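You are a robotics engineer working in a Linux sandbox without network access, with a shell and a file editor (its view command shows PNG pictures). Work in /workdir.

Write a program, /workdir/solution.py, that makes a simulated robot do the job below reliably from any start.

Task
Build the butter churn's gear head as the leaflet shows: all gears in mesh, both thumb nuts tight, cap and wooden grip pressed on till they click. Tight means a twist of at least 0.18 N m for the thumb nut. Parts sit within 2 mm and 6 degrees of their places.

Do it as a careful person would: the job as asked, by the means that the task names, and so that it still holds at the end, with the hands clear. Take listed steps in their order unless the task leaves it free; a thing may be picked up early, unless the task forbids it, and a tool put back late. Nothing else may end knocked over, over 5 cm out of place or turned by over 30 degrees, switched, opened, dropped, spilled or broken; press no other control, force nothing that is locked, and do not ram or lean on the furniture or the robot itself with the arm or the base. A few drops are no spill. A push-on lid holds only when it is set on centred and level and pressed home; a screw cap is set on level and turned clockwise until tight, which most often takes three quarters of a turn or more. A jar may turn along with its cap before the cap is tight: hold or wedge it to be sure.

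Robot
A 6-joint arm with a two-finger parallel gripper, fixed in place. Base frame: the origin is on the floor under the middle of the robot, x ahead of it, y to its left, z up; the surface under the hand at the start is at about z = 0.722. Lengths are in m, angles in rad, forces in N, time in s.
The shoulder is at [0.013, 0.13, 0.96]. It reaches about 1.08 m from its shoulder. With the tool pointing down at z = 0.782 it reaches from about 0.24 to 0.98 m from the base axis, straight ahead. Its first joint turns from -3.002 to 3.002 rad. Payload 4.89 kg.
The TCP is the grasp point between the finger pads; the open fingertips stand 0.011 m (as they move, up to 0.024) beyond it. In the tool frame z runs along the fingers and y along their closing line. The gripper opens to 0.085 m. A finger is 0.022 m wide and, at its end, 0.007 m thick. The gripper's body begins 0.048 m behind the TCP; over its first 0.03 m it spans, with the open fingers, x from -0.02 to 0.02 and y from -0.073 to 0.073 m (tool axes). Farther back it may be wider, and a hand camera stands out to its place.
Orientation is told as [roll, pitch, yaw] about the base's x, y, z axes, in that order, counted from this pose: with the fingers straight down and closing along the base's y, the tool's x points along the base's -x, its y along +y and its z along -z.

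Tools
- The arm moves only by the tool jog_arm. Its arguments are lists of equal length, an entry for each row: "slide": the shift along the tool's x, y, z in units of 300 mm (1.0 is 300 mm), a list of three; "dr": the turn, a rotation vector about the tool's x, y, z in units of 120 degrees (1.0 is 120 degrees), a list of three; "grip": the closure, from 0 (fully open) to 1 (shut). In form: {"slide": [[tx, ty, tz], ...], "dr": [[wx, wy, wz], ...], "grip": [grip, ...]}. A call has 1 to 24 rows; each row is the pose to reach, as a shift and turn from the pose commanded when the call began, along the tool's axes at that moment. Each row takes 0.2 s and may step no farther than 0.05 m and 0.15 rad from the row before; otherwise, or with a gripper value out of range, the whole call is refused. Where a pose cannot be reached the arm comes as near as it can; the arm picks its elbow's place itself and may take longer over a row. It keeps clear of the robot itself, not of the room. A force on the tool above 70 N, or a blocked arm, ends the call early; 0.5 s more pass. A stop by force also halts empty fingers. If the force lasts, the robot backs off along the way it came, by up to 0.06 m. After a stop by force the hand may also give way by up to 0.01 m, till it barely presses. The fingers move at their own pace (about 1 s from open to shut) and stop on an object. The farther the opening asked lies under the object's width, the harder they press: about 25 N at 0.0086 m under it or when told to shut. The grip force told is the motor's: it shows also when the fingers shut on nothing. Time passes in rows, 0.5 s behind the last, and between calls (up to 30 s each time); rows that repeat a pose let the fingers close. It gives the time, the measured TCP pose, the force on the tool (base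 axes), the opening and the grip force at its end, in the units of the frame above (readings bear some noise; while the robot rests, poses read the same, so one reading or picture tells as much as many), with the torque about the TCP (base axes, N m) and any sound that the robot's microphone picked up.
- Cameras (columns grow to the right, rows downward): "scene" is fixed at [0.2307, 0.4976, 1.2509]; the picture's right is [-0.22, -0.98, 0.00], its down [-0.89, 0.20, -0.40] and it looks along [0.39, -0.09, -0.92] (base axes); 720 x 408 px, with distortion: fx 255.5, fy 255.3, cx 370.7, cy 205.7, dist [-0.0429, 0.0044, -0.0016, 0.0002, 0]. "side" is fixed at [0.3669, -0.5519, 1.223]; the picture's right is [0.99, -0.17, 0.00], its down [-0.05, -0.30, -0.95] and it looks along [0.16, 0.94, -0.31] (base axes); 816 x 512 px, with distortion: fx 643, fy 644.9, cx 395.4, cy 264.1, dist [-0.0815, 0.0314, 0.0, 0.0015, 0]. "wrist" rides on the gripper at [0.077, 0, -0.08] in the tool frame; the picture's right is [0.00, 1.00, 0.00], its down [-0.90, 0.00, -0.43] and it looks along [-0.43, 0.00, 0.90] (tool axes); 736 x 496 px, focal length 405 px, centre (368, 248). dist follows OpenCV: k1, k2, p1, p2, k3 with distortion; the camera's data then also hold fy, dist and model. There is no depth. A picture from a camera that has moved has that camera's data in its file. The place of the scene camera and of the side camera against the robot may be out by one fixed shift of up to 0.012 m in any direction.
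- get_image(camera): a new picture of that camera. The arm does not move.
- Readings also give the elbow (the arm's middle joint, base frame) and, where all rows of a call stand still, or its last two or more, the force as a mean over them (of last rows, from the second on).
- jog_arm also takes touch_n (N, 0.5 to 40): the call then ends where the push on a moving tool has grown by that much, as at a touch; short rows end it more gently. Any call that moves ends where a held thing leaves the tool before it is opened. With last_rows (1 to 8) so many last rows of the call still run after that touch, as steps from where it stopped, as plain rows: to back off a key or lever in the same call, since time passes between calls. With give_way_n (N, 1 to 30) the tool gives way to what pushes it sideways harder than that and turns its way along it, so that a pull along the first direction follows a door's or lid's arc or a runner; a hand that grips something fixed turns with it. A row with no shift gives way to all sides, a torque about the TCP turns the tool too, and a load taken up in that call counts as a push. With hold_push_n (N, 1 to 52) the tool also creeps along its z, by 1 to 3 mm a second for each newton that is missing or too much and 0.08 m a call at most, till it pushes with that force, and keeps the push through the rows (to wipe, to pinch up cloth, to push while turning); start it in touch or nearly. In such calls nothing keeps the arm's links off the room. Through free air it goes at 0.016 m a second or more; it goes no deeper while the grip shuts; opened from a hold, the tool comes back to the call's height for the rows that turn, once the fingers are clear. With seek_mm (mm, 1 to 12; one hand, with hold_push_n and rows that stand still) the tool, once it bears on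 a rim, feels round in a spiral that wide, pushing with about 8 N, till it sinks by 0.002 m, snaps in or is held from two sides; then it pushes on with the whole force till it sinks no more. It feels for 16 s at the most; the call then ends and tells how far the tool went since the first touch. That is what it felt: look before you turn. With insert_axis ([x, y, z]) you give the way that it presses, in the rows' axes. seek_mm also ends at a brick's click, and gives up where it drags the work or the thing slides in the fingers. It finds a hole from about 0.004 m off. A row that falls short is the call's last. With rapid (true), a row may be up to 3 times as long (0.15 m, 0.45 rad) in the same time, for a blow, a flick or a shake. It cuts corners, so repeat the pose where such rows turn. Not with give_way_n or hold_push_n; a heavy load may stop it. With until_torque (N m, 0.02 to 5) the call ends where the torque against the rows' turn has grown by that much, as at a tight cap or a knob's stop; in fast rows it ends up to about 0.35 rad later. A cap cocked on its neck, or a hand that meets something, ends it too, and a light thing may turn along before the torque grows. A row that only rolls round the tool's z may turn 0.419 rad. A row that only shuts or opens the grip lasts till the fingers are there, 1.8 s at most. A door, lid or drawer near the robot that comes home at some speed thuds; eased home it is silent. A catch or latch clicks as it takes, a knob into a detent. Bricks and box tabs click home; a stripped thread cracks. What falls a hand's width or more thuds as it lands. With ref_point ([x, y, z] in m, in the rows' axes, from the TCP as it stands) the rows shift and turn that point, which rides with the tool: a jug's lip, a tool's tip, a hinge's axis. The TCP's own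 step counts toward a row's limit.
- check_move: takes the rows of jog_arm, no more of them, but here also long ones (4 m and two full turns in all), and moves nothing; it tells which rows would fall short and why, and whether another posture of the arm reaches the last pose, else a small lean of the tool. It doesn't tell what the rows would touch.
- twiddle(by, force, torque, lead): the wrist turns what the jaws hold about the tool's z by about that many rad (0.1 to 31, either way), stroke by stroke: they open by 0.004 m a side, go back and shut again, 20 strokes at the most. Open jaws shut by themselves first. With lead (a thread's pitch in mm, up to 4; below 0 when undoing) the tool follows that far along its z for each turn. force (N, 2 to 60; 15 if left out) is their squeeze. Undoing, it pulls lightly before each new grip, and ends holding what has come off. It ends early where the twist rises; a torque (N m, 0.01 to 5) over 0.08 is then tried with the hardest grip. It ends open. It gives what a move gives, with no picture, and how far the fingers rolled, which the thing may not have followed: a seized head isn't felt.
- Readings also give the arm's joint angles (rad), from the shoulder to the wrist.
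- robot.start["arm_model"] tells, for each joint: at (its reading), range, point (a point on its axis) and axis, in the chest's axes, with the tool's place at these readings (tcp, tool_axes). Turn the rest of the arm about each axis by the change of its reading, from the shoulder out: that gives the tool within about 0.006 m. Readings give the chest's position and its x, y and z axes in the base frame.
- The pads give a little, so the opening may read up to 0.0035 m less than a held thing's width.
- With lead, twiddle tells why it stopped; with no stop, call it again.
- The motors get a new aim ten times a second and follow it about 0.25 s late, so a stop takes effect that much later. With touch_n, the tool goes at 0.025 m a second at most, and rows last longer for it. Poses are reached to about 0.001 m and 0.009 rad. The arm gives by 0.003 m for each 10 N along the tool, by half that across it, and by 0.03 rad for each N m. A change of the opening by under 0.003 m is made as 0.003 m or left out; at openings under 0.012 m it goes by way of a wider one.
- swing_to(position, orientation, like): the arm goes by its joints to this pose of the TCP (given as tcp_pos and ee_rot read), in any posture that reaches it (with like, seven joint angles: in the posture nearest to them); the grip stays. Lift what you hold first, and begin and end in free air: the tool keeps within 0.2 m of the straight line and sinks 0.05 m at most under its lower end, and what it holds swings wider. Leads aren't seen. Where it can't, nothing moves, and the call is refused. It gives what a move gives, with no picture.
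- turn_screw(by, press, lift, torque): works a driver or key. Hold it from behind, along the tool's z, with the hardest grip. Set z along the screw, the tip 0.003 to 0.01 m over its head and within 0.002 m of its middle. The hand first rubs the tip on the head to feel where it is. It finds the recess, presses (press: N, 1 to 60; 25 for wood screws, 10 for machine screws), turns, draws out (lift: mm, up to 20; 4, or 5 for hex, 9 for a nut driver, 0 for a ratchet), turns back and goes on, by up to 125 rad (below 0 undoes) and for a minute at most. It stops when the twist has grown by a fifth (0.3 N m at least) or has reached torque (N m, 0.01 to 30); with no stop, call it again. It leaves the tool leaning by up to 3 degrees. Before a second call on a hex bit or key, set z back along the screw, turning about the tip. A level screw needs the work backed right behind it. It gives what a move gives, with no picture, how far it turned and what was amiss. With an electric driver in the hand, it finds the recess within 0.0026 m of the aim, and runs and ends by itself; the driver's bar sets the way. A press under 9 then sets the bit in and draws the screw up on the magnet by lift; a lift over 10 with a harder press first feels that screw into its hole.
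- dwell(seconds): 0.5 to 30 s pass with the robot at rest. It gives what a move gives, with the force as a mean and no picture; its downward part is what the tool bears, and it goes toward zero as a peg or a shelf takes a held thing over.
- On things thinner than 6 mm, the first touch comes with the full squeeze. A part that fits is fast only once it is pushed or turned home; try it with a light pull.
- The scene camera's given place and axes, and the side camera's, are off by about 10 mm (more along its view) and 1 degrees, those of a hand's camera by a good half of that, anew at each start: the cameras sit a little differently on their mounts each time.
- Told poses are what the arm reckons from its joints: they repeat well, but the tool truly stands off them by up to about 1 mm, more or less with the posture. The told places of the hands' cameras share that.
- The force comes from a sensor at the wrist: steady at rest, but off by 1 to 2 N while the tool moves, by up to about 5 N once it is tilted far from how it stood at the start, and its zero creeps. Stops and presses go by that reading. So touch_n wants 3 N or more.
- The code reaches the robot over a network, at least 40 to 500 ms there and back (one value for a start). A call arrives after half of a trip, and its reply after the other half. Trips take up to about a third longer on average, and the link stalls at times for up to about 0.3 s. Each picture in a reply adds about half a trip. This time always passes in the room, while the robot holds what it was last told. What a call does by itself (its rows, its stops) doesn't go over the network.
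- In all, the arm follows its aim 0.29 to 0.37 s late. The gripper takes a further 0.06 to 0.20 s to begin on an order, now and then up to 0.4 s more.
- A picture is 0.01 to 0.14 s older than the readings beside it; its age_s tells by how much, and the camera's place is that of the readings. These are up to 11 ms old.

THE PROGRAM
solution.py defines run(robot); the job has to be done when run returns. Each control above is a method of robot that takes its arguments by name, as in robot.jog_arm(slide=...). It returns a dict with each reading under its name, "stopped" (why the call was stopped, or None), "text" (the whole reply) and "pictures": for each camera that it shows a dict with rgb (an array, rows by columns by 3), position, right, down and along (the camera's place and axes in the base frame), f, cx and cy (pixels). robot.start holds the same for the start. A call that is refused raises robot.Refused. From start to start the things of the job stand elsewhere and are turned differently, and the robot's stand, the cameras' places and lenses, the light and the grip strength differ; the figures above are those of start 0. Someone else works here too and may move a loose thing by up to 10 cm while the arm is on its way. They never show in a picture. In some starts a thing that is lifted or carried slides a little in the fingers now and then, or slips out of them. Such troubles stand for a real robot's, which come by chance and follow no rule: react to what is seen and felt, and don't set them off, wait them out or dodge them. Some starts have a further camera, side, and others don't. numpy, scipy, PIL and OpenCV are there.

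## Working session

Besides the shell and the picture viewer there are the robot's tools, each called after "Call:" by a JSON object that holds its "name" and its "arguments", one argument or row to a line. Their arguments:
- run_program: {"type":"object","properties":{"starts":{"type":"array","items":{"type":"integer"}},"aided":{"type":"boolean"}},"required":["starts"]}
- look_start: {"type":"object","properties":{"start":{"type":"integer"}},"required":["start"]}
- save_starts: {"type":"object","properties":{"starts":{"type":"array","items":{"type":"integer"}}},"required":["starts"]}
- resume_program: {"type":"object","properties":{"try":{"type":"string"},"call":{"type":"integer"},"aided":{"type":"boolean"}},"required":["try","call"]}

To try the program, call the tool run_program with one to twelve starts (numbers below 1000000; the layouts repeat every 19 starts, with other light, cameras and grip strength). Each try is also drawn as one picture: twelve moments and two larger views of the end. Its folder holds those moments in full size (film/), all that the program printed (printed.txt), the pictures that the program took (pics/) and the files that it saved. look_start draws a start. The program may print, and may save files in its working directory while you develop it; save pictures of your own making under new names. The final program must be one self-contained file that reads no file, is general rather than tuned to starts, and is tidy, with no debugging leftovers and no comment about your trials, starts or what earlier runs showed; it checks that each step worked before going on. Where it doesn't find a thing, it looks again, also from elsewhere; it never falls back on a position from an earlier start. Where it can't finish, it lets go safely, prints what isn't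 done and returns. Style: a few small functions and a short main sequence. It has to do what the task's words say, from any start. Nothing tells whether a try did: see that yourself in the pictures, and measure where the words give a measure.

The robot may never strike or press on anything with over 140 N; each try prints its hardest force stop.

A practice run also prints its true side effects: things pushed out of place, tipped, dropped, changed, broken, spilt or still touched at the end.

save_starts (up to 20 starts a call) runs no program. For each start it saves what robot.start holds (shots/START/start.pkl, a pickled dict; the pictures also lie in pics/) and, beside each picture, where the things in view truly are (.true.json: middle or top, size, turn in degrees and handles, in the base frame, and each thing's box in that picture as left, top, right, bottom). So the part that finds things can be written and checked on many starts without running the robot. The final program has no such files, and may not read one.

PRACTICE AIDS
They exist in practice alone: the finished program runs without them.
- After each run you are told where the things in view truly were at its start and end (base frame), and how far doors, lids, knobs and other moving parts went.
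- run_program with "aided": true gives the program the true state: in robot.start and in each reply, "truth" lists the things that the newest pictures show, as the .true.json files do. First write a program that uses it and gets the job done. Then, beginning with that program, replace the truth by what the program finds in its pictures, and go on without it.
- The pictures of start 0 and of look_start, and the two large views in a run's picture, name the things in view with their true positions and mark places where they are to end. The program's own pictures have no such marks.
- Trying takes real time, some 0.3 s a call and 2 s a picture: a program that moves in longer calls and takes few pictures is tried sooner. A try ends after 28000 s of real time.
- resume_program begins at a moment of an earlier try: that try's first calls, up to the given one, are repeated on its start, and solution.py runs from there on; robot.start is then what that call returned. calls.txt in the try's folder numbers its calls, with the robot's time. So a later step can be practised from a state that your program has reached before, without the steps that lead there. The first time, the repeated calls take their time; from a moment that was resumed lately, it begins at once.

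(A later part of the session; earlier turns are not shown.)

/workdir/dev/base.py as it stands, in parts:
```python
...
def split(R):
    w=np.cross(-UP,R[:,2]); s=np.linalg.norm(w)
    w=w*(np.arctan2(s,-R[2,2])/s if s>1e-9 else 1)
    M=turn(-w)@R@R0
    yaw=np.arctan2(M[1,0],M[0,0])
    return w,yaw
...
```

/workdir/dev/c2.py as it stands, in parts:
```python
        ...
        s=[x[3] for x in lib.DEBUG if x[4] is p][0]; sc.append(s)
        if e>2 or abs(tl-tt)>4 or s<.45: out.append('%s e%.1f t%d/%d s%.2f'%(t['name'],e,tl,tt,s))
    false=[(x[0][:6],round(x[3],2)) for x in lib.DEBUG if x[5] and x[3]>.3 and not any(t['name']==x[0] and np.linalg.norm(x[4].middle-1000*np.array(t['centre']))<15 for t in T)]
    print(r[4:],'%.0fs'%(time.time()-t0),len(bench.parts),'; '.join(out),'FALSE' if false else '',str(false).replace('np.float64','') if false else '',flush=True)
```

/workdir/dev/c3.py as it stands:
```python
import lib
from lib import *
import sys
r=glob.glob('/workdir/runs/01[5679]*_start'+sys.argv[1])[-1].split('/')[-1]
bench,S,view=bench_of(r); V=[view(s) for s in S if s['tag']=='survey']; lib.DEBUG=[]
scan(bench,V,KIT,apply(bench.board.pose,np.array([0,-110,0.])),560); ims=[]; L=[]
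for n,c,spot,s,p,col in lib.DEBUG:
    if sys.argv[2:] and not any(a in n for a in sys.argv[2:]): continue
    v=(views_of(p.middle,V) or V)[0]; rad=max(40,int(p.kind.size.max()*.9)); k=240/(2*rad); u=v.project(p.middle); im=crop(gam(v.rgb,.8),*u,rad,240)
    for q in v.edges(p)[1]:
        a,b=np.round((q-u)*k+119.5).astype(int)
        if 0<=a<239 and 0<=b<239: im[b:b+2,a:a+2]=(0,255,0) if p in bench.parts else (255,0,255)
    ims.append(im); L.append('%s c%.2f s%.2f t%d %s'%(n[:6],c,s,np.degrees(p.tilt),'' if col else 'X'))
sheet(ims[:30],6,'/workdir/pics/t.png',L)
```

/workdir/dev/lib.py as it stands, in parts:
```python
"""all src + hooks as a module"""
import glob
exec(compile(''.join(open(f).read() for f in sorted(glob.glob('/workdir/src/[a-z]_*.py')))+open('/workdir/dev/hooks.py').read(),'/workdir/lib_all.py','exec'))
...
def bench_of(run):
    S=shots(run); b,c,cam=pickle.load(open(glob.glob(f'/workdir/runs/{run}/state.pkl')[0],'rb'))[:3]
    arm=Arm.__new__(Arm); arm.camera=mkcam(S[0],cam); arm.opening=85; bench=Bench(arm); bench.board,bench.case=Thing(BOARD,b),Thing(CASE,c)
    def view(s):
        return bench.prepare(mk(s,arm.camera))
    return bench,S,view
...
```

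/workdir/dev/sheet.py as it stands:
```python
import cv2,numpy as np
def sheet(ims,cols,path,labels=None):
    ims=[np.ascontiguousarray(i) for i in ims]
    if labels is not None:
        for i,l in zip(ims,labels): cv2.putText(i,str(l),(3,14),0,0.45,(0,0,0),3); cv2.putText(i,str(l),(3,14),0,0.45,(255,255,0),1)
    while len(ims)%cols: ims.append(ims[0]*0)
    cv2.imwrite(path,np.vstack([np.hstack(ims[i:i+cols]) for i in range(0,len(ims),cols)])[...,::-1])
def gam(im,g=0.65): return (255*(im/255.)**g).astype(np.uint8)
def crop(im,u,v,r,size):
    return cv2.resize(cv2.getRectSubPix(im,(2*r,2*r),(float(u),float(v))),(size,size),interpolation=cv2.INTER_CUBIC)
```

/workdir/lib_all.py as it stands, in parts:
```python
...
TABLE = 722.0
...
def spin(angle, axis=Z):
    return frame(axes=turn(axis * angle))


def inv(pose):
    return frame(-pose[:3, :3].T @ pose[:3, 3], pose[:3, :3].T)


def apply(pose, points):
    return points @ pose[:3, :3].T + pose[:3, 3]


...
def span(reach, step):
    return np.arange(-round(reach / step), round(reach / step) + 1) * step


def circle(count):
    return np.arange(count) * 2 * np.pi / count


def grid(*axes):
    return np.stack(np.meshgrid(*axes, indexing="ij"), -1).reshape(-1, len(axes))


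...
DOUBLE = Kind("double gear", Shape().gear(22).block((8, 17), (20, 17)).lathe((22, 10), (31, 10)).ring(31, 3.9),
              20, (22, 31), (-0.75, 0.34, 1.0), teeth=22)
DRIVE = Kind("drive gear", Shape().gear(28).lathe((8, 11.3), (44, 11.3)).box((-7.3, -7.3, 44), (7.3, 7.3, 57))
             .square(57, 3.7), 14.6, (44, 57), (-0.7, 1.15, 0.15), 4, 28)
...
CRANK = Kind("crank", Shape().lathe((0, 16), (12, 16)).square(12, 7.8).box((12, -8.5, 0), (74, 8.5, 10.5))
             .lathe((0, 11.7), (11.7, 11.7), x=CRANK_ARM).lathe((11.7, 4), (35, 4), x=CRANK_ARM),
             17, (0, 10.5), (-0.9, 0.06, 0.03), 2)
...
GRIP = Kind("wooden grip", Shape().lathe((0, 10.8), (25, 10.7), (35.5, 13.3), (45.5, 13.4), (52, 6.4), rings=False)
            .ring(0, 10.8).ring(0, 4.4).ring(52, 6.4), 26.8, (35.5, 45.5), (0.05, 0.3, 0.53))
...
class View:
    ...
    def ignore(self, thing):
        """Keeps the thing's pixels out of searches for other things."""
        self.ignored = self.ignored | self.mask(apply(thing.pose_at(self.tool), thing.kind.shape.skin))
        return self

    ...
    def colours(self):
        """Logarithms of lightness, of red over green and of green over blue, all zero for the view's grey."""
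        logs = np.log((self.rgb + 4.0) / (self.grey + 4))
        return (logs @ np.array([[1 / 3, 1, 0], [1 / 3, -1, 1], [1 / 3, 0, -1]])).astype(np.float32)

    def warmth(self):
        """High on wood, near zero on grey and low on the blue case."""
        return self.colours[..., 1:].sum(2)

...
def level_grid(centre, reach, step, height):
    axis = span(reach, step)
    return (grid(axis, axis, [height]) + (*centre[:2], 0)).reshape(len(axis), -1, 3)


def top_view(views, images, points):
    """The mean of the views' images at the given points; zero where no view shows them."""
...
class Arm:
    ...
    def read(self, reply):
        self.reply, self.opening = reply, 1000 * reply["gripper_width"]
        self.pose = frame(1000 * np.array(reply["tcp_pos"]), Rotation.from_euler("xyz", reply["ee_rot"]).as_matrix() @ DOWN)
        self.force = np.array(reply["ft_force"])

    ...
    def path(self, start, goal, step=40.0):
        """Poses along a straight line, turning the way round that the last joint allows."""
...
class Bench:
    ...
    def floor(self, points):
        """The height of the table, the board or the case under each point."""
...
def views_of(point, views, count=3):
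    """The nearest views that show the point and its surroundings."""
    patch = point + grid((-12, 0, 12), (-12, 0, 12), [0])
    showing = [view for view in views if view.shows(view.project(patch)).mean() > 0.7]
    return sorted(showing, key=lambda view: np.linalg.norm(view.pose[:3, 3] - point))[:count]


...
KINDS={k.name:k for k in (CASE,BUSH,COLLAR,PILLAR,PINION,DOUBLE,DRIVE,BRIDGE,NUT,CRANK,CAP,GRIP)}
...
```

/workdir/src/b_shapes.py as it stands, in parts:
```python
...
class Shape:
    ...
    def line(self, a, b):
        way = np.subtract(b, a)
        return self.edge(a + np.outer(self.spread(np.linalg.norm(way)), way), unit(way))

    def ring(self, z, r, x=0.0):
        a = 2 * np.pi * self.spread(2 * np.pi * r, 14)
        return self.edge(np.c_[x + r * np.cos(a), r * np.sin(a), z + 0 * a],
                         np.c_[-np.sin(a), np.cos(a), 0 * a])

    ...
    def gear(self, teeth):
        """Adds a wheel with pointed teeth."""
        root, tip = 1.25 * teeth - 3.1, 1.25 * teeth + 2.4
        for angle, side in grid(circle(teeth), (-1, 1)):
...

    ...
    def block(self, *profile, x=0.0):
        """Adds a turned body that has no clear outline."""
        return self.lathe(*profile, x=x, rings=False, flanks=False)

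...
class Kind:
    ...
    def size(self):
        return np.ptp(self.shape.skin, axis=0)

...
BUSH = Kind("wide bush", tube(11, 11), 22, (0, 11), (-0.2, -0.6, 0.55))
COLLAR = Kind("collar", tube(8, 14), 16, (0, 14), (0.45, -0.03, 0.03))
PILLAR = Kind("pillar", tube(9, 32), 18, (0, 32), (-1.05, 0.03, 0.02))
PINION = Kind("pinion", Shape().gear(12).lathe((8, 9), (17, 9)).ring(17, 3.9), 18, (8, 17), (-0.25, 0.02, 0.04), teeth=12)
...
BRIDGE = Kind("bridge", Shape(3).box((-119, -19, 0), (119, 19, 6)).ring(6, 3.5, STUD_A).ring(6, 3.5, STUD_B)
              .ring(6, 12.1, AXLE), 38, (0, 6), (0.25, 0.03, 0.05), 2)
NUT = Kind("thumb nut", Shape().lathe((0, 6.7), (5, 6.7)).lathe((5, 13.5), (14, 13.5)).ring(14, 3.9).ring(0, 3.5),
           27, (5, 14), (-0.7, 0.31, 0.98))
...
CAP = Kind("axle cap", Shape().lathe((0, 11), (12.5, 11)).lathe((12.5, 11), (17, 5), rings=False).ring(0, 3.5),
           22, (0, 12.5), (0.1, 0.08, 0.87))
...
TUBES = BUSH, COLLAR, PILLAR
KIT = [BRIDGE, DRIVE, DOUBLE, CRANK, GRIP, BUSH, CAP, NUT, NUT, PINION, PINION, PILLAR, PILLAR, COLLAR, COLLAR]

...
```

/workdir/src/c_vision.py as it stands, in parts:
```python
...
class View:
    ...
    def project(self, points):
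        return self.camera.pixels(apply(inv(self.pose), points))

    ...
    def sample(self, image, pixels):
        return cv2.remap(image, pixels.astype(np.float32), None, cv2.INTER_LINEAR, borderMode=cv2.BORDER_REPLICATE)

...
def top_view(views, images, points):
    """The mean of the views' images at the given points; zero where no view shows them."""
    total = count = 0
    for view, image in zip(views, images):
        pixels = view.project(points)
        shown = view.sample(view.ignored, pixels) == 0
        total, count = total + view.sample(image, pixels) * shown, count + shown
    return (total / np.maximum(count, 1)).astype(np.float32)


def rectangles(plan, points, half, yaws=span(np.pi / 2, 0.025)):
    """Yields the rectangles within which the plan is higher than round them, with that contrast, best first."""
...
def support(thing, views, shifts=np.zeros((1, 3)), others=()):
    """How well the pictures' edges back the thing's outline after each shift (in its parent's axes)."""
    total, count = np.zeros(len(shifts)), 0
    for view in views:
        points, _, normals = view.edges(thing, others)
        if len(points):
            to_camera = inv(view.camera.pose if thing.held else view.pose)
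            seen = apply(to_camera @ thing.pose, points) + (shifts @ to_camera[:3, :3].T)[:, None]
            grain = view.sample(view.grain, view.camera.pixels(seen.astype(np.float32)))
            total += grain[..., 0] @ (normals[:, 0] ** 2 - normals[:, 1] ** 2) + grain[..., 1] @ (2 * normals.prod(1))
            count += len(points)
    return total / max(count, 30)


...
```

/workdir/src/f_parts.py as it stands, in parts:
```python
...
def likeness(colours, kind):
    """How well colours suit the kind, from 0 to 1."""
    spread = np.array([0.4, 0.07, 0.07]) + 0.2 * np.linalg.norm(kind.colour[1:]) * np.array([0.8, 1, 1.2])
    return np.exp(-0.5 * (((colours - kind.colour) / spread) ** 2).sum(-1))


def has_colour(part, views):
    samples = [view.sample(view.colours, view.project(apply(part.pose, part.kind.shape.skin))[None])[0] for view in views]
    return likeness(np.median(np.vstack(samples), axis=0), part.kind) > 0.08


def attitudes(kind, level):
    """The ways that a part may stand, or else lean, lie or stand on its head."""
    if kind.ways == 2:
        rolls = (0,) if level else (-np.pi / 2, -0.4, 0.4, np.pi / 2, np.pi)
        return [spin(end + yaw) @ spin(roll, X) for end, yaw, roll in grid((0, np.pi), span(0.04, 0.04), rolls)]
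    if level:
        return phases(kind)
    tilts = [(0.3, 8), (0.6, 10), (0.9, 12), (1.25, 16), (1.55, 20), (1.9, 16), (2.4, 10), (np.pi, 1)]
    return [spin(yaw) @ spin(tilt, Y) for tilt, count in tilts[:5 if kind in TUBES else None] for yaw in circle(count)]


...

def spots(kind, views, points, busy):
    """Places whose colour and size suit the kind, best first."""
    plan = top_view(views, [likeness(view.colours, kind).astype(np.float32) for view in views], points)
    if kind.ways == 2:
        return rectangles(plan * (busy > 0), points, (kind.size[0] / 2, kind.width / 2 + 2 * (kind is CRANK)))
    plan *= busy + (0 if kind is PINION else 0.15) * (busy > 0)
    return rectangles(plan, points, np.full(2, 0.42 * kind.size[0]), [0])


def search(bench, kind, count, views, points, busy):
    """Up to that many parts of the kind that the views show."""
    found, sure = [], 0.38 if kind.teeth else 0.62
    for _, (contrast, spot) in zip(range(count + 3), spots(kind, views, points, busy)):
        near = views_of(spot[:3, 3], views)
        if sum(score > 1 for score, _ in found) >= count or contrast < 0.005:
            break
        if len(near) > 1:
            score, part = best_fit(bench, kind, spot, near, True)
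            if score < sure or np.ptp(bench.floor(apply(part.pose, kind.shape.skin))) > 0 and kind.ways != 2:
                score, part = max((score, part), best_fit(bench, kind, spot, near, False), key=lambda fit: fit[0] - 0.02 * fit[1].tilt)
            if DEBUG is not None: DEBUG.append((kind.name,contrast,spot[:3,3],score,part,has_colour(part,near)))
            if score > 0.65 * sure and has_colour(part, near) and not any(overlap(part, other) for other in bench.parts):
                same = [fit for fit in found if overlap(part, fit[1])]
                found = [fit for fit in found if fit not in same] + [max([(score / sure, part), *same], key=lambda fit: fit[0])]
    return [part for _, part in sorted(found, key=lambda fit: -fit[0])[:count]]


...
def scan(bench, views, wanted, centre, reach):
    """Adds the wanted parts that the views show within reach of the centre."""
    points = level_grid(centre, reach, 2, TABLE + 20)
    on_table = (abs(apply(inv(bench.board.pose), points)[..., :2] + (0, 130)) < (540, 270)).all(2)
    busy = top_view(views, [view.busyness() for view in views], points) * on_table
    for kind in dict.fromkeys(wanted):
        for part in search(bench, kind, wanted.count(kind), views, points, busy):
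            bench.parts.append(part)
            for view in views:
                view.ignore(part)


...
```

View /workdir/pics/u.png

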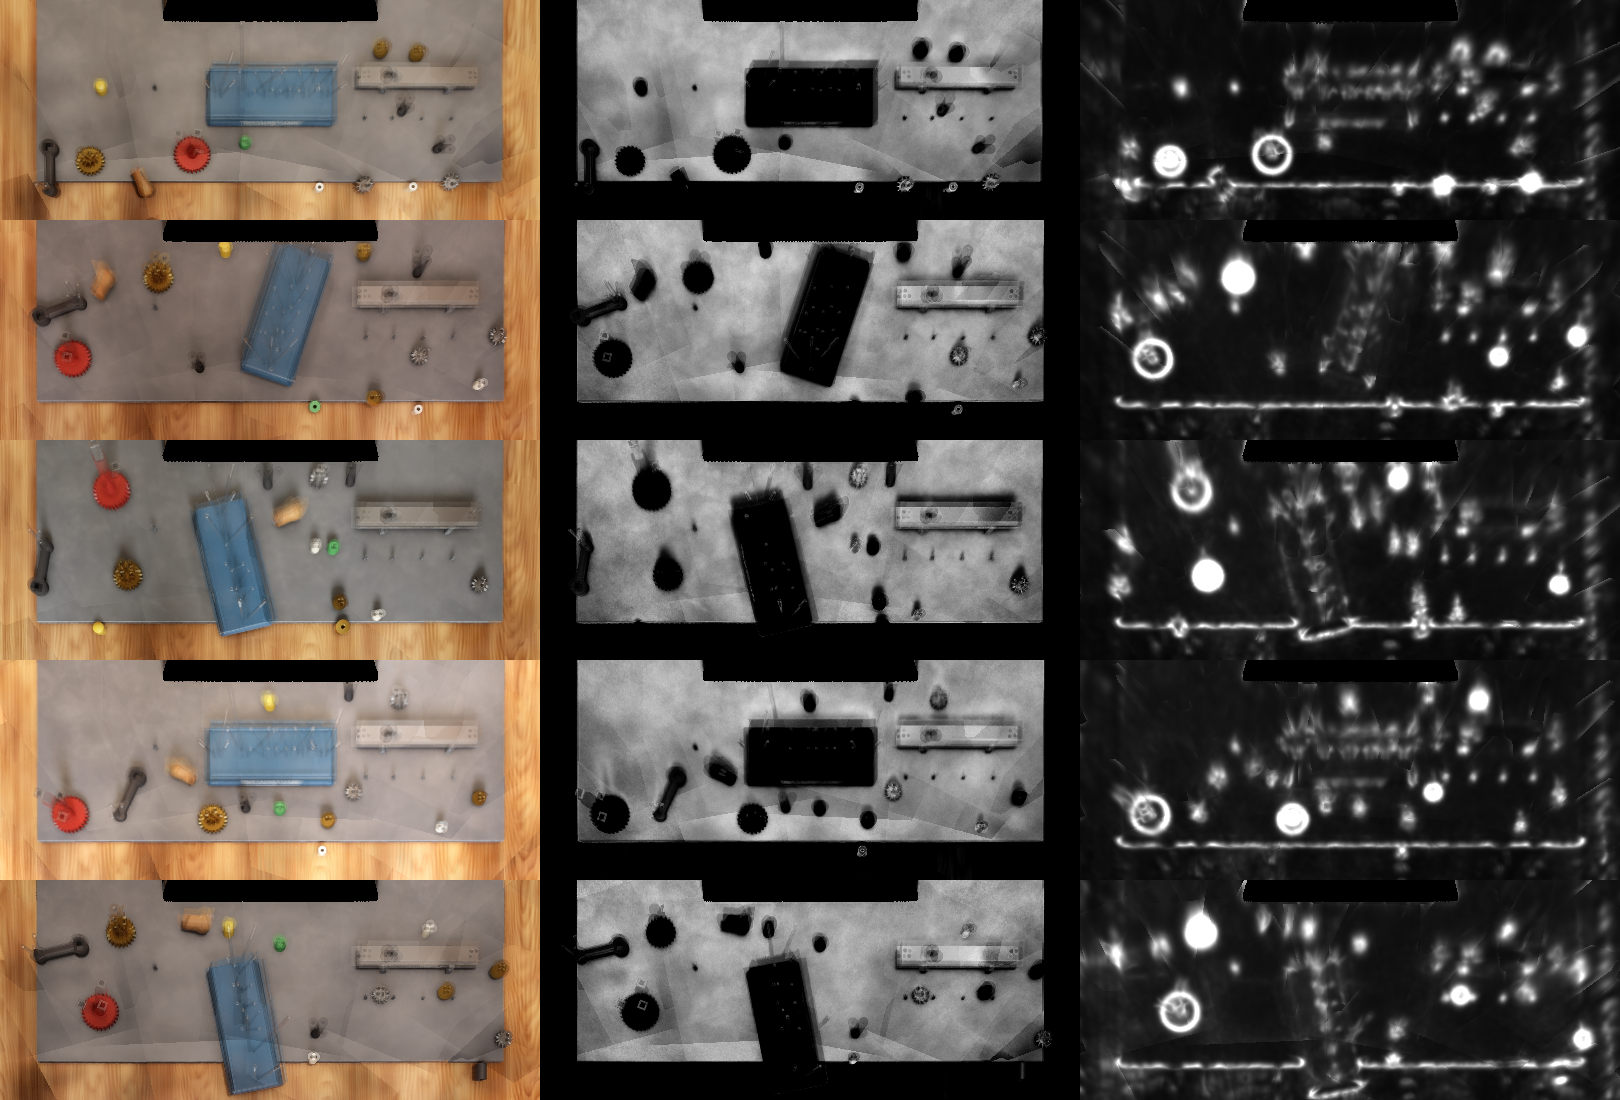

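View /workdir/pics/t.png

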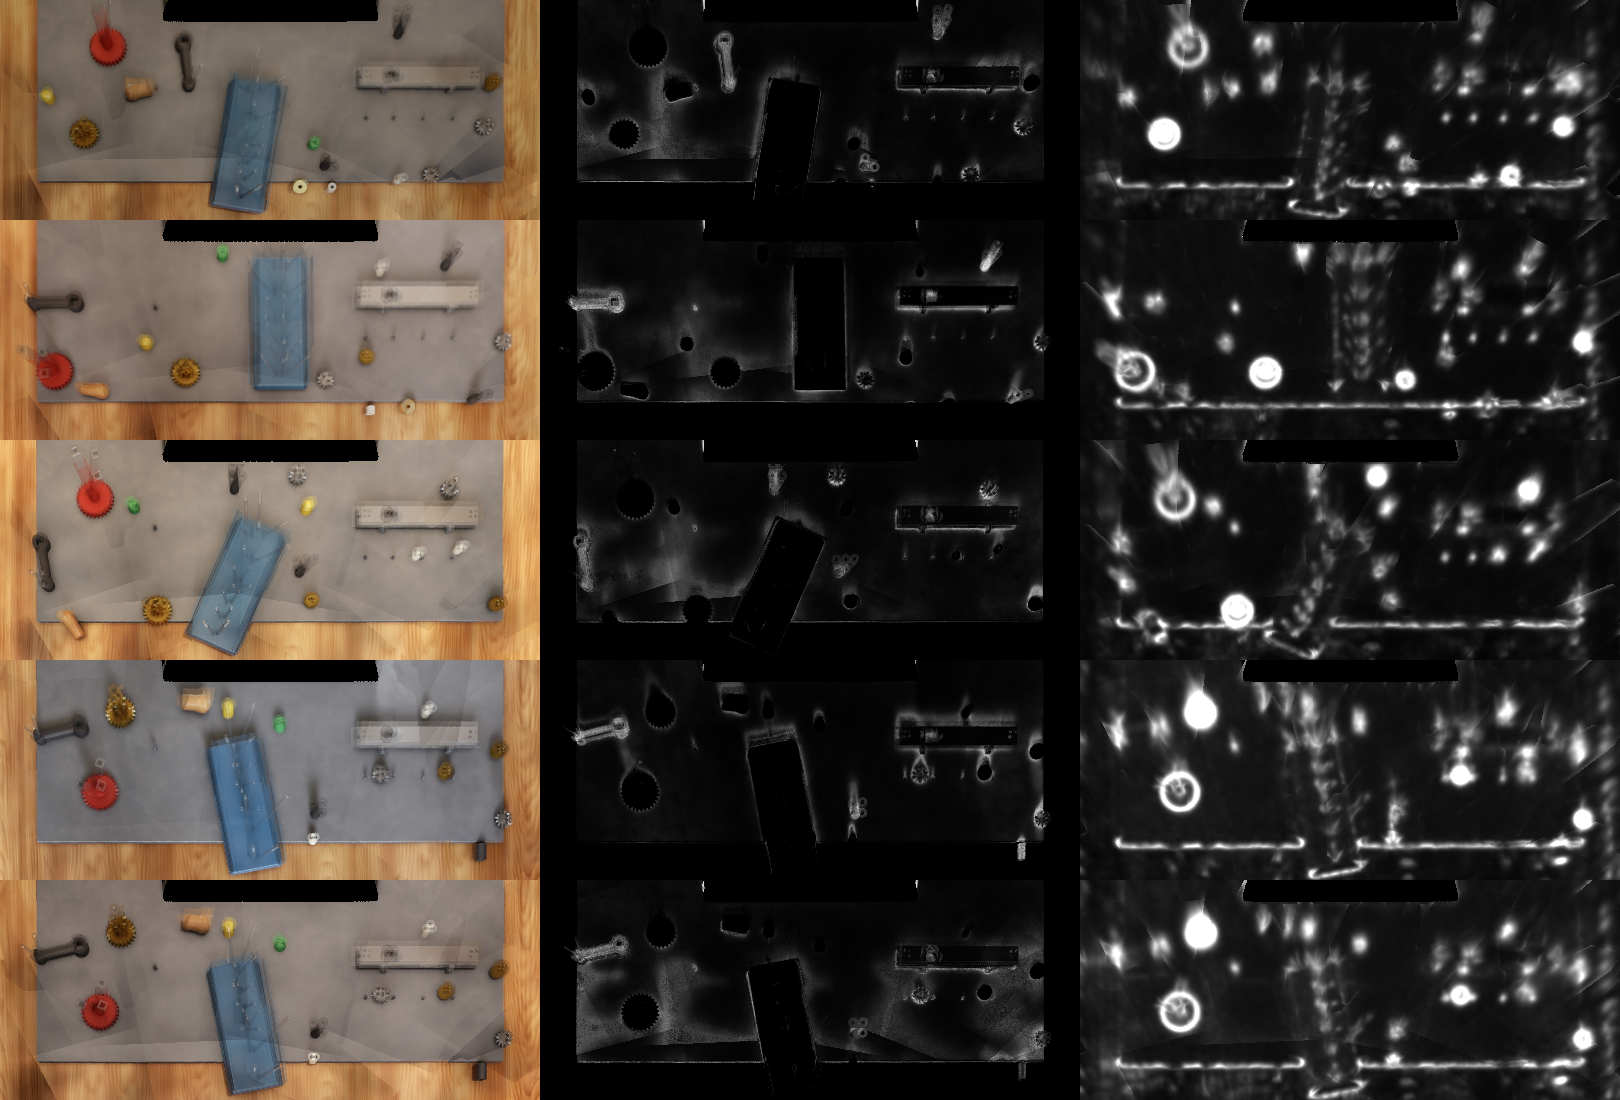

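```bash
cd /workdir && cat > dev/c6.py <<'E'
import lib
from lib import *
C={};D={}
for d in sorted(glob.glob('/workdir/runs/01[5679]*')):
    r=os.path.basename(d)
    if not os.path.exists(d+'/state.pkl'): continue
    bench,S,view=bench_of(r); V=[view(s) for s in S if s['tag']=='survey']
    T=list({(t['name'],tuple(np.round(t['centre'],2))):t for s in S for t in s['truth'] if t['name'] in KINDS and t['name']!='gear case'}.values())
    for t in T:
        k=KINDS[t['name']]; c=1000*np.array(t['centre'])
        pts=level_grid(c,{DRIVE:24,DOUBLE:20,GRIP:8,CRANK:6}.get(k,k.width*.36),2,TABLE+16)
        col=np.dstack([top_view(V,[np.ascontiguousarray(v.colours[...,j]) for v in V],pts) for j in range(3)]).reshape(-1,3)
        C.setdefault(k.name,[]).append(np.median(col,axis=0))
for n,c in C.items():
    c=np.array(c); print('%-12s'%n,np.median(c,0),'min',c.min(0),'max',c.max(0),'sd',c.std(0),KINDS[n].colour)
E
sed -i 's/^import glob$/import glob,os/' dev/lib.py; ./py dev/c6.py
```

```text
wide bush    [-0.24 -0.68  0.61] min [-0.63 -0.8   0.46] max [ 0.2  -0.53  0.72] sd [0.19 0.06 0.07] (-0.2, -0.6, 0.55)
pinion       [-0.2   0.03  0.05] min [-0.58 -0.02  0.  ] max [0.27 0.1  0.09] sd [0.17 0.03 0.03] (-0.25, 0.02, 0.04)
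collar       [ 0.4  -0.03  0.04] min [ 0.2  -0.09 -0.02] max [0.68 0.01 0.1 ] sd [0.13 0.02 0.03] (0.45, -0.03, 0.03)
double gear  [-0.99  0.42  1.21] min [-1.27  0.36  1.12] max [-0.72  0.52  1.26] sd [0.13 0.05 0.04] (-0.75, 0.34, 1.0)
drive gear   [-0.75  1.36  0.24] min [-1.01  1.16  0.21] max [-0.63  1.54  0.31] sd [0.11 0.08 0.03] (-0.7, 1.15, 0.15)
pillar       [-1.21  0.02 -0.02] min [-1.89 -0.05 -0.1 ] max [-0.65  0.13  0.06] sd [0.3  0.05 0.04] (-1.05, 0.03, 0.02)
bridge       [0.18 0.02 0.04] min [ 0.11 -0.02  0.02] max [0.32 0.06 0.07] sd [0.06 0.02 0.02] (0.25, 0.03, 0.05)
crank        [-0.82  0.08  0.04] min [-1.05  0.05  0.  ] max [-0.59  0.1   0.07] sd [0.11 0.01 0.02] (-0.9, 0.06, 0.03)
thumb nut    [-0.78  0.33  1.08] min [-1.18 -0.05  0.28] max [0.49 0.48 1.21] sd [0.33 0.1  0.16] (-0.7, 0.31, 0.98)
axle cap     [0.16 0.08 1.01] min [-0.02  0.01  0.77] max [0.34 0.15 1.18] sd [0.1  0.04 0.11] (0.1, 0.08, 0.87)
wooden grip  [-0.08  0.35  0.55] min [-0.51  0.22  0.4 ] max [0.43 0.42 0.67] sd [0.22 0.06 0.07] (0.05, 0.3, 0.53)
```

```bash
cd /workdir && python - <<'E'
p='src/b_shapes.py'; s=open(p).read()
s=s.replace('''        for angle, side in grid(circle(teeth), (-1, 1)):
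            self.line(*apply(spin(angle), np.array([(root + 0.4, 2.2 * side, 6.5), (tip, 0.9 * side, 6.5)])))
        return self.block((0, root), (8, root)).block((1, tip), (5, tip)).ring(8, root).ring(0, 3.9)''','''        for angle, side, z in grid(circle(teeth), (-1, 1), (1.5, 6.5)):
            self.line(*apply(spin(angle), np.array([(root + 0.4, 2.2 * side, z), (tip, 0.9 * side, z)])))
        return self.block((0, root), (8, root)).block((2, tip + 0.2), (6, tip + 0.2)).ring(8, root).ring(0, root).ring(0, 3.9)''')
for a,b in [('(-0.2, -0.6, 0.55)','(-0.2, -0.65, 0.6)'),('(-1.05, 0.03, 0.02)','(-1.25, 0.02, 0)'),('(-0.25, 0.02, 0.04)','(-0.2, 0.03, 0.05)'),('(-0.75, 0.34, 1.0)','(-0.9, 0.4, 1.15)'),('(-0.7, 1.15, 0.15)','(-0.75, 1.3, 0.2)'),('(-0.7, 0.31, 0.98)','(-0.7, 0.32, 1.03)'),('(0.1, 0.08, 0.87)','(0.15, 0.08, 0.95)'),('(0.05, 0.3, 0.53)','(0, 0.33, 0.54)'),('(-0.9, 0.06, 0.03)','(-0.85, 0.07, 0.04)')]:
    assert a in s,a; s=s.replace(a,b)
open(p,'w').write(s)
p='src/c_vision.py'; s=open(p).read()
s=s.replace('''        total, count = total + view.sample(image, pixels) * shown, count + shown
    return (total / np.maximum(count, 1)).astype(np.float32)''','''        total, count = total + view.sample(image, pixels).T * shown.T, count + shown.T
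    return (total / np.maximum(count, 1)).T.astype(np.float32)''')
s=s.replace("return total / max(count, 30)","return total / max(count, 30, 0.1 * len(views) * len(thing.kind.shape.points))")
open(p,'w').write(s)
p='src/f_parts.py'; s=open(p).read()
a=s.index('def has_colour'); b=s.index('def attitudes')
s=s[:a]+'''def has_colour(part, views):
    skin = apply(part.pose, part.kind.shape.skin)
    colours = [np.median(view.sample(view.colours, view.project(skin)[None])[0], axis=0) for view in views]
    return likeness(np.array(colours), part.kind).max() > 0.1


'''+s[b:]
a=s.index('def spots'); b=s.index('def search')
s=s[:a]+'''def spots(kind, views, points, busy):
    """Places whose look and size suit the kind, best first."""
    if kind is BRIDGE:
        return rectangles(top_view(views, [view.energy for view in views], points) * (busy > 0), points, (124, 24))
    plan = likeness(top_view(views, [view.colours for view in views], points), kind) * (busy > 0)
    plan += 0.5 * top_view(views, [likeness(view.colours, kind).astype(np.float32) for view in views], points)
    if kind is CRANK:
        return rectangles(plan * (busy > 0), points, (55, 10.5))
    return rectangles(plan * (busy + 0.15 * (busy > 0) * (kind is not PINION)), points, np.full(2, 0.42 * kind.size[0]), [0])


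'''+s[b:]
s=s.replace('range(count + 3)','range(count + 5)')
open(p,'w').write(s)
E
sed -i 's/or s<.45:/or s<(.33 if p.kind.teeth else .5):/; s/if e>2 or/if e>2.5 or/; s/x\[3\]>.3 and/x[3]>(.3 if KINDS[x[0]].teeth else .45) and/' dev/c2.py
cat > ev <<'E'
#!/bin/bash
cd /workdir; (./py dev/c2.py 19 20 21 22 24 25 26 27 38 23 28 > /tmp/a.txt 2>&1 & ./py dev/c2.py 31 32 33 34 35 36 37 50 29 30 > /tmp/b.txt 2>&1; wait; cat /tmp/a.txt /tmp/b.txt)
E
chmod +x ev; ./ev
```

```text
start19 30s 14 MISS bridge t0 []  
start20 38s 13 MISS bridge t0 []; MISS thumb nut t45 [('0.09 0.31', np.False_)]  
start21 27s 14 pinion e2.0 t27/19 s0.42; MISS bridge t0 []  
start22 35s 14 MISS bridge t0 []; crank e2.8 t0/0 s0.42; wooden grip e1.4 t110/105 s0.65  
start24 35s 13 MISS bridge t0 []; MISS crank t0 [('0.49 0.34', np.True_), ('0.42 0.36', np.True_), ('0.39 0.30', np.True_)]; thumb nut e1.2 t6/14 s0.77  
start25 25s 14 MISS bridge t0 []  
start26 36s 14 MISS bridge t0 []; crank e8.3 t18/0 s0.41; wooden grip e5.8 t55/72 s0.56  
start27 36s 14 pillar e4.0 t0/0 s0.66; MISS bridge t0 []  
start38 23s 14 MISS bridge t0 []  
start31 32s 14 pillar e2.1 t82/90 s0.56; MISS bridge t0 []  
start32 32s 13 MISS bridge t0 []; MISS crank t0 [('0.58 0.39', np.True_), ('0.53 0.40', np.True_), ('0.47 0.40', np.True_), ('0.37 0.24', np.True_)]  
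start33 34s 14 MISS bridge t0 []; crank e1.4 t0/0 s0.42  
start34 27s 14 MISS pillar t90 []; MISS bridge t0 []; wooden grip e2.0 t72/86 s0.75  
start35 37s 14 MISS bridge t0 []; crank e4.9 t23/0 s0.44  
start36 24s 14 MISS bridge t0 []  
start37 30s 15 pinion e2.6 t0/0 s0.47; MISS bridge t0 []; thumb nut e2.8 t89/90 s0.59 FALSE [('bridge', (0.48)), ('pinion', (0.37))]
start50 25s 13 MISS pillar t90 [('0.19 0.59', np.False_)]; MISS bridge t0 []  
```

```bash
cd /workdir && ./py dev/c3.py 32 crank bridge
```

```text
(no output)
```

View /workdir/pics/t.png

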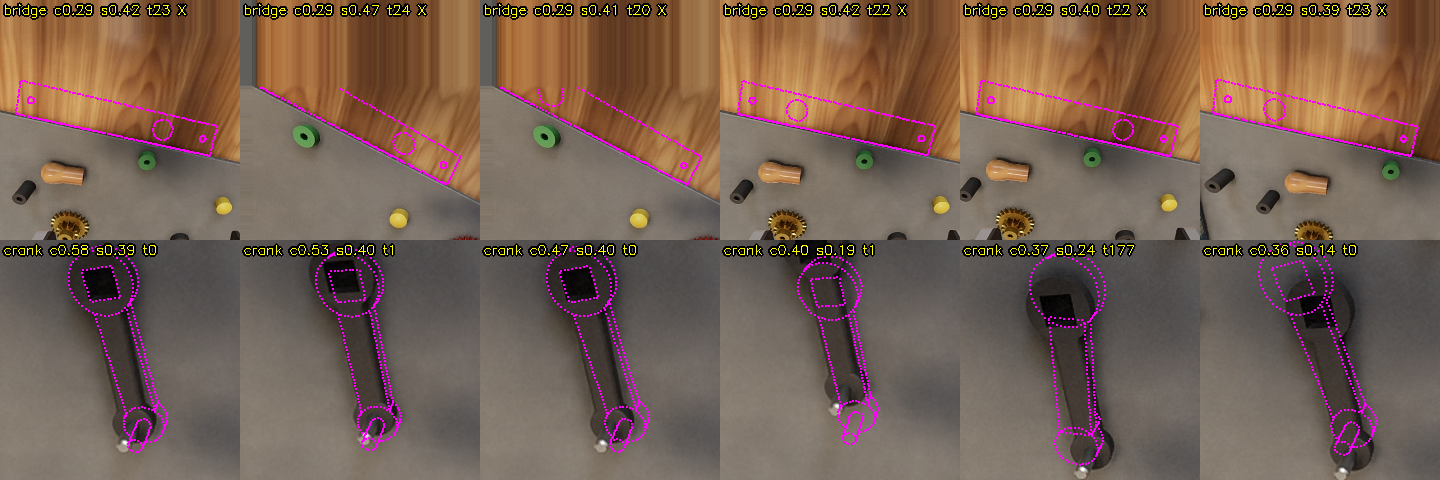

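```bash
cd /workdir && python - <<'E'
p='src/f_parts.py'; s=open(p).read()
s=s.replace('''def spots(kind, views, points, busy):''','''def spots(bench, kind, views, points, busy):''').replace('spots(kind, views, points, busy))','spots(bench, kind, views, points, busy))')
s=s.replace('''        return rectangles(top_view(views, [view.energy for view in views], points) * (busy > 0), points, (124, 24))''',
'''        rim = abs((abs(apply(inv(bench.board.pose), points)[..., :2]) - (470, 260)).max(2)) < 16
        plan = top_view(views, [view.energy * (view.warmth() < 0.4) for view in views], points)
        return rectangles(plan * (busy > 0) * ~rim * (bench.floor(points) < TABLE + 25), points, (124, 24))''')
s=s.replace("grid((0, np.pi), span(0.04, 0.04), rolls)","grid((0, np.pi), span(0.04 + 0.08 * (kind is CRANK), 0.03), rolls)")
open(p,'w').write(s)
E
./ev
```

```text
start19 39s 15   
start20 34s 14 MISS thumb nut t45 [('0.09 0.31', np.False_)]  
start21 34s 14 pinion e2.0 t27/19 s0.42; MISS bridge t0 []; MISS thumb nut t0 []; MISS axle cap t0 [('0.21 0.90', np.True_)] FALSE [('bridge', (0.47)), ('bridge', (0.47)), ('bridge', (0.47)), ('bridge', (0.47)), ('bridge', (0.46)), ('axle c', (0.6)), ('axle c', (0.6))]
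start22 32s 15 MISS bridge t0 []; wooden grip e1.4 t110/105 s0.65  
start24 36s 15 MISS bridge t0 []; thumb nut e1.2 t6/14 s0.77 FALSE [('bridge', (0.46)), ('bridge', (0.46)), ('bridge', (0.46)), ('bridge', (0.46)), ('pinion', (0.39))]
start25 33s 14 MISS bridge t0 []  
start26 50s 15 MISS pinion t0 [('0.31 0.33', np.True_), ('0.21 0.22', np.True_), ('0.18 0.13', np.True_)]; MISS bridge t0 []; wooden grip e5.8 t55/72 s0.56 FALSE [('pinion', (0.37))]
start27 41s 15 pillar e4.0 t0/0 s0.66; MISS bridge t0 []  
start38 19s 15   
start31 45s 15 MISS collar t0 []; pillar e2.1 t82/90 s0.56; MISS bridge t0 []  
start32 46s 15 MISS bridge t0 [] FALSE [('bridge', (0.46)), ('bridge', (0.46)), ('bridge', (0.47)), ('bridge', (0.48)), ('bridge', (0.46)), ('bridge', (0.47))]
start33 47s 15 pillar e3.1 t15/0 s0.48; MISS bridge t0 [] FALSE [('bridge', (0.48)), ('bridge', (0.47)), ('bridge', (0.48)), ('bridge', (0.48))]
start34 31s 14 MISS pillar t90 []; MISS bridge t0 []; wooden grip e2.0 t72/86 s0.75  
start35 48s 15 MISS bridge t0 [] FALSE [('bridge', (0.49)), ('bridge', (0.49))]
start36 30s 15 MISS bridge t0 [] FALSE [('bridge', (0.59)), ('bridge', (0.59)), ('bridge', (0.5)), ('bridge', (0.59))]
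start37 32s 15 MISS pinion t0 [('0.15 0.35', np.True_)]; MISS bridge t0 []; thumb nut e2.8 t89/90 s0.59 FALSE [('bridge', (0.49)), ('bridge', (0.45)), ('bridge', (0.49)), ('pinion', (0.37)), ('pinion', (0.35))]
start50 26s 14 MISS pillar t90 [('0.19 0.59', np.False_)]  
```

```bash
cd /workdir && cat > dev/c7.py <<'E'
import lib
from lib import *
import sys
ims=[]
for st in sys.argv[1:]:
    r=glob.glob('/workdir/runs/01[5679]*_start'+st)[-1].split('/')[-1]
    bench,S,view=bench_of(r); V=[view(s) for s in S if s['tag']=='survey']
    g=lambda a:np.dstack([np.clip(a*255,0,255).astype(np.uint8)]*3)
    for h in (11,18,23):
        pts=apply(bench.board.pose,grid(np.arange(100,-340,-2.),np.arange(-540,540,2.),[h+4])[:,[1,0,2]]).reshape(220,-1,3)
        ims+=[g(top_view(V,[v.energy for v in V],pts))]
sheet(ims,3,'/workdir/pics/t.png')
E
./py dev/c7.py 21 22 33 36
```

```text
(no output)
```

View /workdir/pics/t.png

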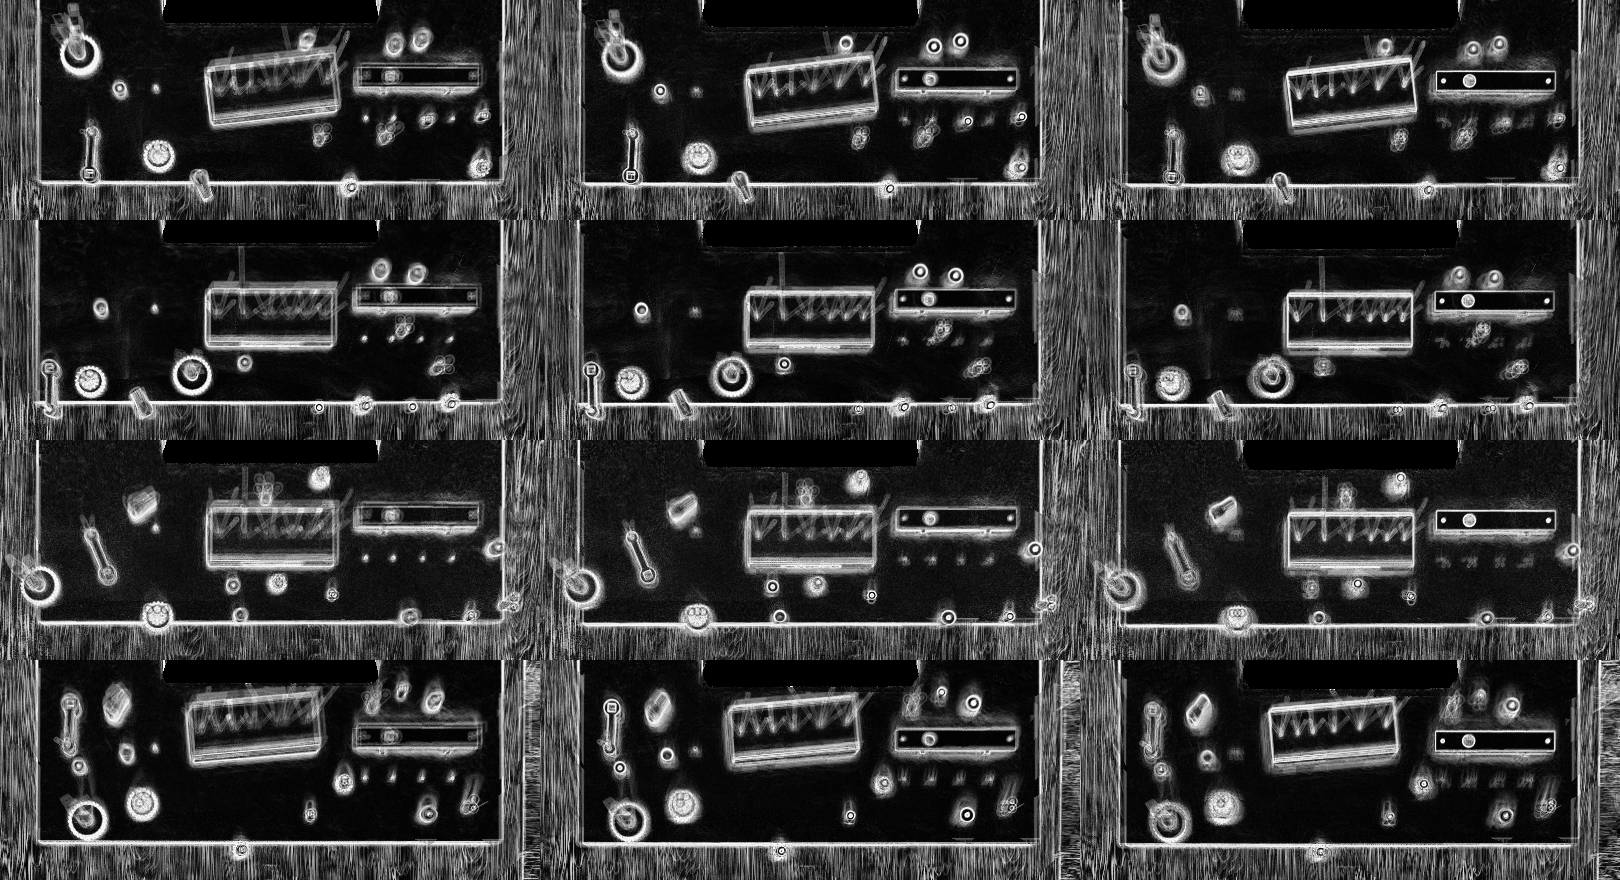

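```bash
cd /workdir && python - <<'E'
p='src/f_parts.py'; s=open(p).read()
a=s.index('        rim = abs('); b=s.index('    plan = likeness(top_view')
s=s[:a]+'''        rim = abs((abs(apply(inv(bench.board.pose), points)[..., :2]) - (470, 260)).max(2)) < 16
        plan = np.minimum(top_view(views, [view.energy for view in views], points + 4 * Z), 0.45)
        return rectangles(-plan * (busy > 0) * ~rim, points, (114, 14))
'''+s[b:]
open(p,'w').write(s)
p='src/b_shapes.py'; s=open(p).read()
s=s.replace("KIT = [BRIDGE, DRIVE, DOUBLE, CRANK, GRIP, BUSH, CAP, NUT, NUT, PINION, PINION, PILLAR, PILLAR, COLLAR, COLLAR]","KIT = [DRIVE, DOUBLE, CRANK, GRIP, BUSH, CAP, NUT, NUT, COLLAR, COLLAR, BRIDGE, PINION, PINION, PILLAR, PILLAR]")
open(p,'w').write(s)
p='src/f_parts.py'; s=open(p).read()
s=s.replace('''    for kind in dict.fromkeys(wanted):''','''    for view in views:
        view.ignore(bench.case)
    for kind in dict.fromkeys(wanted):''')
open(p,'w').write(s)
E
./ev
```

```text
start19 44s 15   
start20 25s 14 MISS thumb nut t45 [('0.09 0.31', np.False_)]  
start21 20s 15 pinion e2.0 t27/19 s0.42  
start22 22s 15 wooden grip e1.4 t110/105 s0.65  
start24 25s 15 thumb nut e1.2 t6/14 s0.77 FALSE [('pinion', (0.39))]
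start25 39s 15   
start26 41s 15 wooden grip e5.8 t55/72 s0.56  
start27 32s 15 pillar e4.0 t0/0 s0.66 FALSE [('collar', (0.5))]
start38 24s 14 MISS bridge t0 []  
start31 38s 15 pillar e2.1 t82/90 s0.56  
start32 35s 15   
start33 36s 15   
start34 21s 14 MISS pillar t90 [('0.12 0.73', np.False_)]; wooden grip e2.0 t72/86 s0.75  
start35 40s 15   
start36 21s 15  FALSE [('collar', (0.47))]
start37 30s 14 pinion e2.6 t0/0 s0.47; MISS bridge t0 []; thumb nut e2.8 t89/90 s0.59 FALSE [('collar', (0.56)), ('collar', (0.49))]
start50 28s 13 MISS pillar t90 [('0.19 0.59', np.False_)]; MISS bridge t0 []  
```

```bash
cd /workdir && cat > dev/c8.py <<'E'
import lib
from lib import *
import sys
ims=[];L=[]
for a in sys.argv[1:]:
    st,name=a.split(':')
    r=glob.glob('/workdir/runs/01[5679]*_start'+st)[-1].split('/')[-1]
    bench,S,view=bench_of(r); V=[view(s) for s in S if s['tag']=='survey']
    T=list({(t['name'],tuple(np.round(t['centre'],2))):t for s in S for t in s['truth'] if name in t['name']}.values())
    t=max(T,key=lambda t:t['tilt']); c=1000*np.array(t['centre']); k=KINDS[t['name']]
    near=views_of(c,V,4)
    for v in (near+[V[0]]*4)[:4]:
        u=v.project(c); ims.append(crop(gam(v.rgb,.8),*u,max(40,int(k.size.max())),190)); L.append(a+str(np.median(v.sample(v.colours,u+grid(span(5,1),span(5,1))[None])[0],0))[:30])
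sheet(ims,8,'/workdir/pics/t.png',L); print('\n'.join(L))
E
./py dev/c8.py 20:nut 34:pillar 50:pillar 38:bridge 37:bridge 50:bridge 26:grip 37:nut
```

```text
20:nut[-0.33  0.02  0.4 ]
20:nut[ 0.5  -0.06  0.18]
20:nut[-0.04  0.29  0.52]
20:nut[-0.04  0.29  0.52]
34:pillar[-1.14  0.08  0.04]
34:pillar[-0.51  0.07  0.06]
34:pillar[0.32 0.17 0.41]
34:pillar[0.32 0.17 0.41]
50:pillar[-1.7   0.14 -0.01]
50:pillar[-0.54  0.08  0.04]
50:pillar[0.05 0.33 0.47]
50:pillar[0.05 0.33 0.47]
38:bridge[ 0.41 -0.01  0.02]
38:bridge[0.1  0.03 0.07]
38:bridge[0.1  0.02 0.02]
38:bridge[0.   0.31 0.52]
37:bridge[0.32 0.04 0.06]
37:bridge[-0.05  0.09  0.12]
37:bridge[ 0.45 -0.05 -0.03]
37:bridge[0.1  0.06 0.07]
50:bridge[ 0.48 -0.02  0.01]
50:bridge[0.14 0.04 0.06]
50:bridge[-0.02  0.04  0.04]
50:bridge[ 0.07 -0.01 -0.02]
26:grip[-0.25  0.33  0.45]
26:grip[0.16 0.18 0.4 ]
26:grip[-0.25  0.33  0.45]
26:grip[-0.25  0.33  0.45]
37:nut[-1.13  0.53  1.28]
37:nut[-0.23  0.41  1.16]
37:nut[0.31 0.21 0.52]
37:nut[0.31 0.21 0.52]
```

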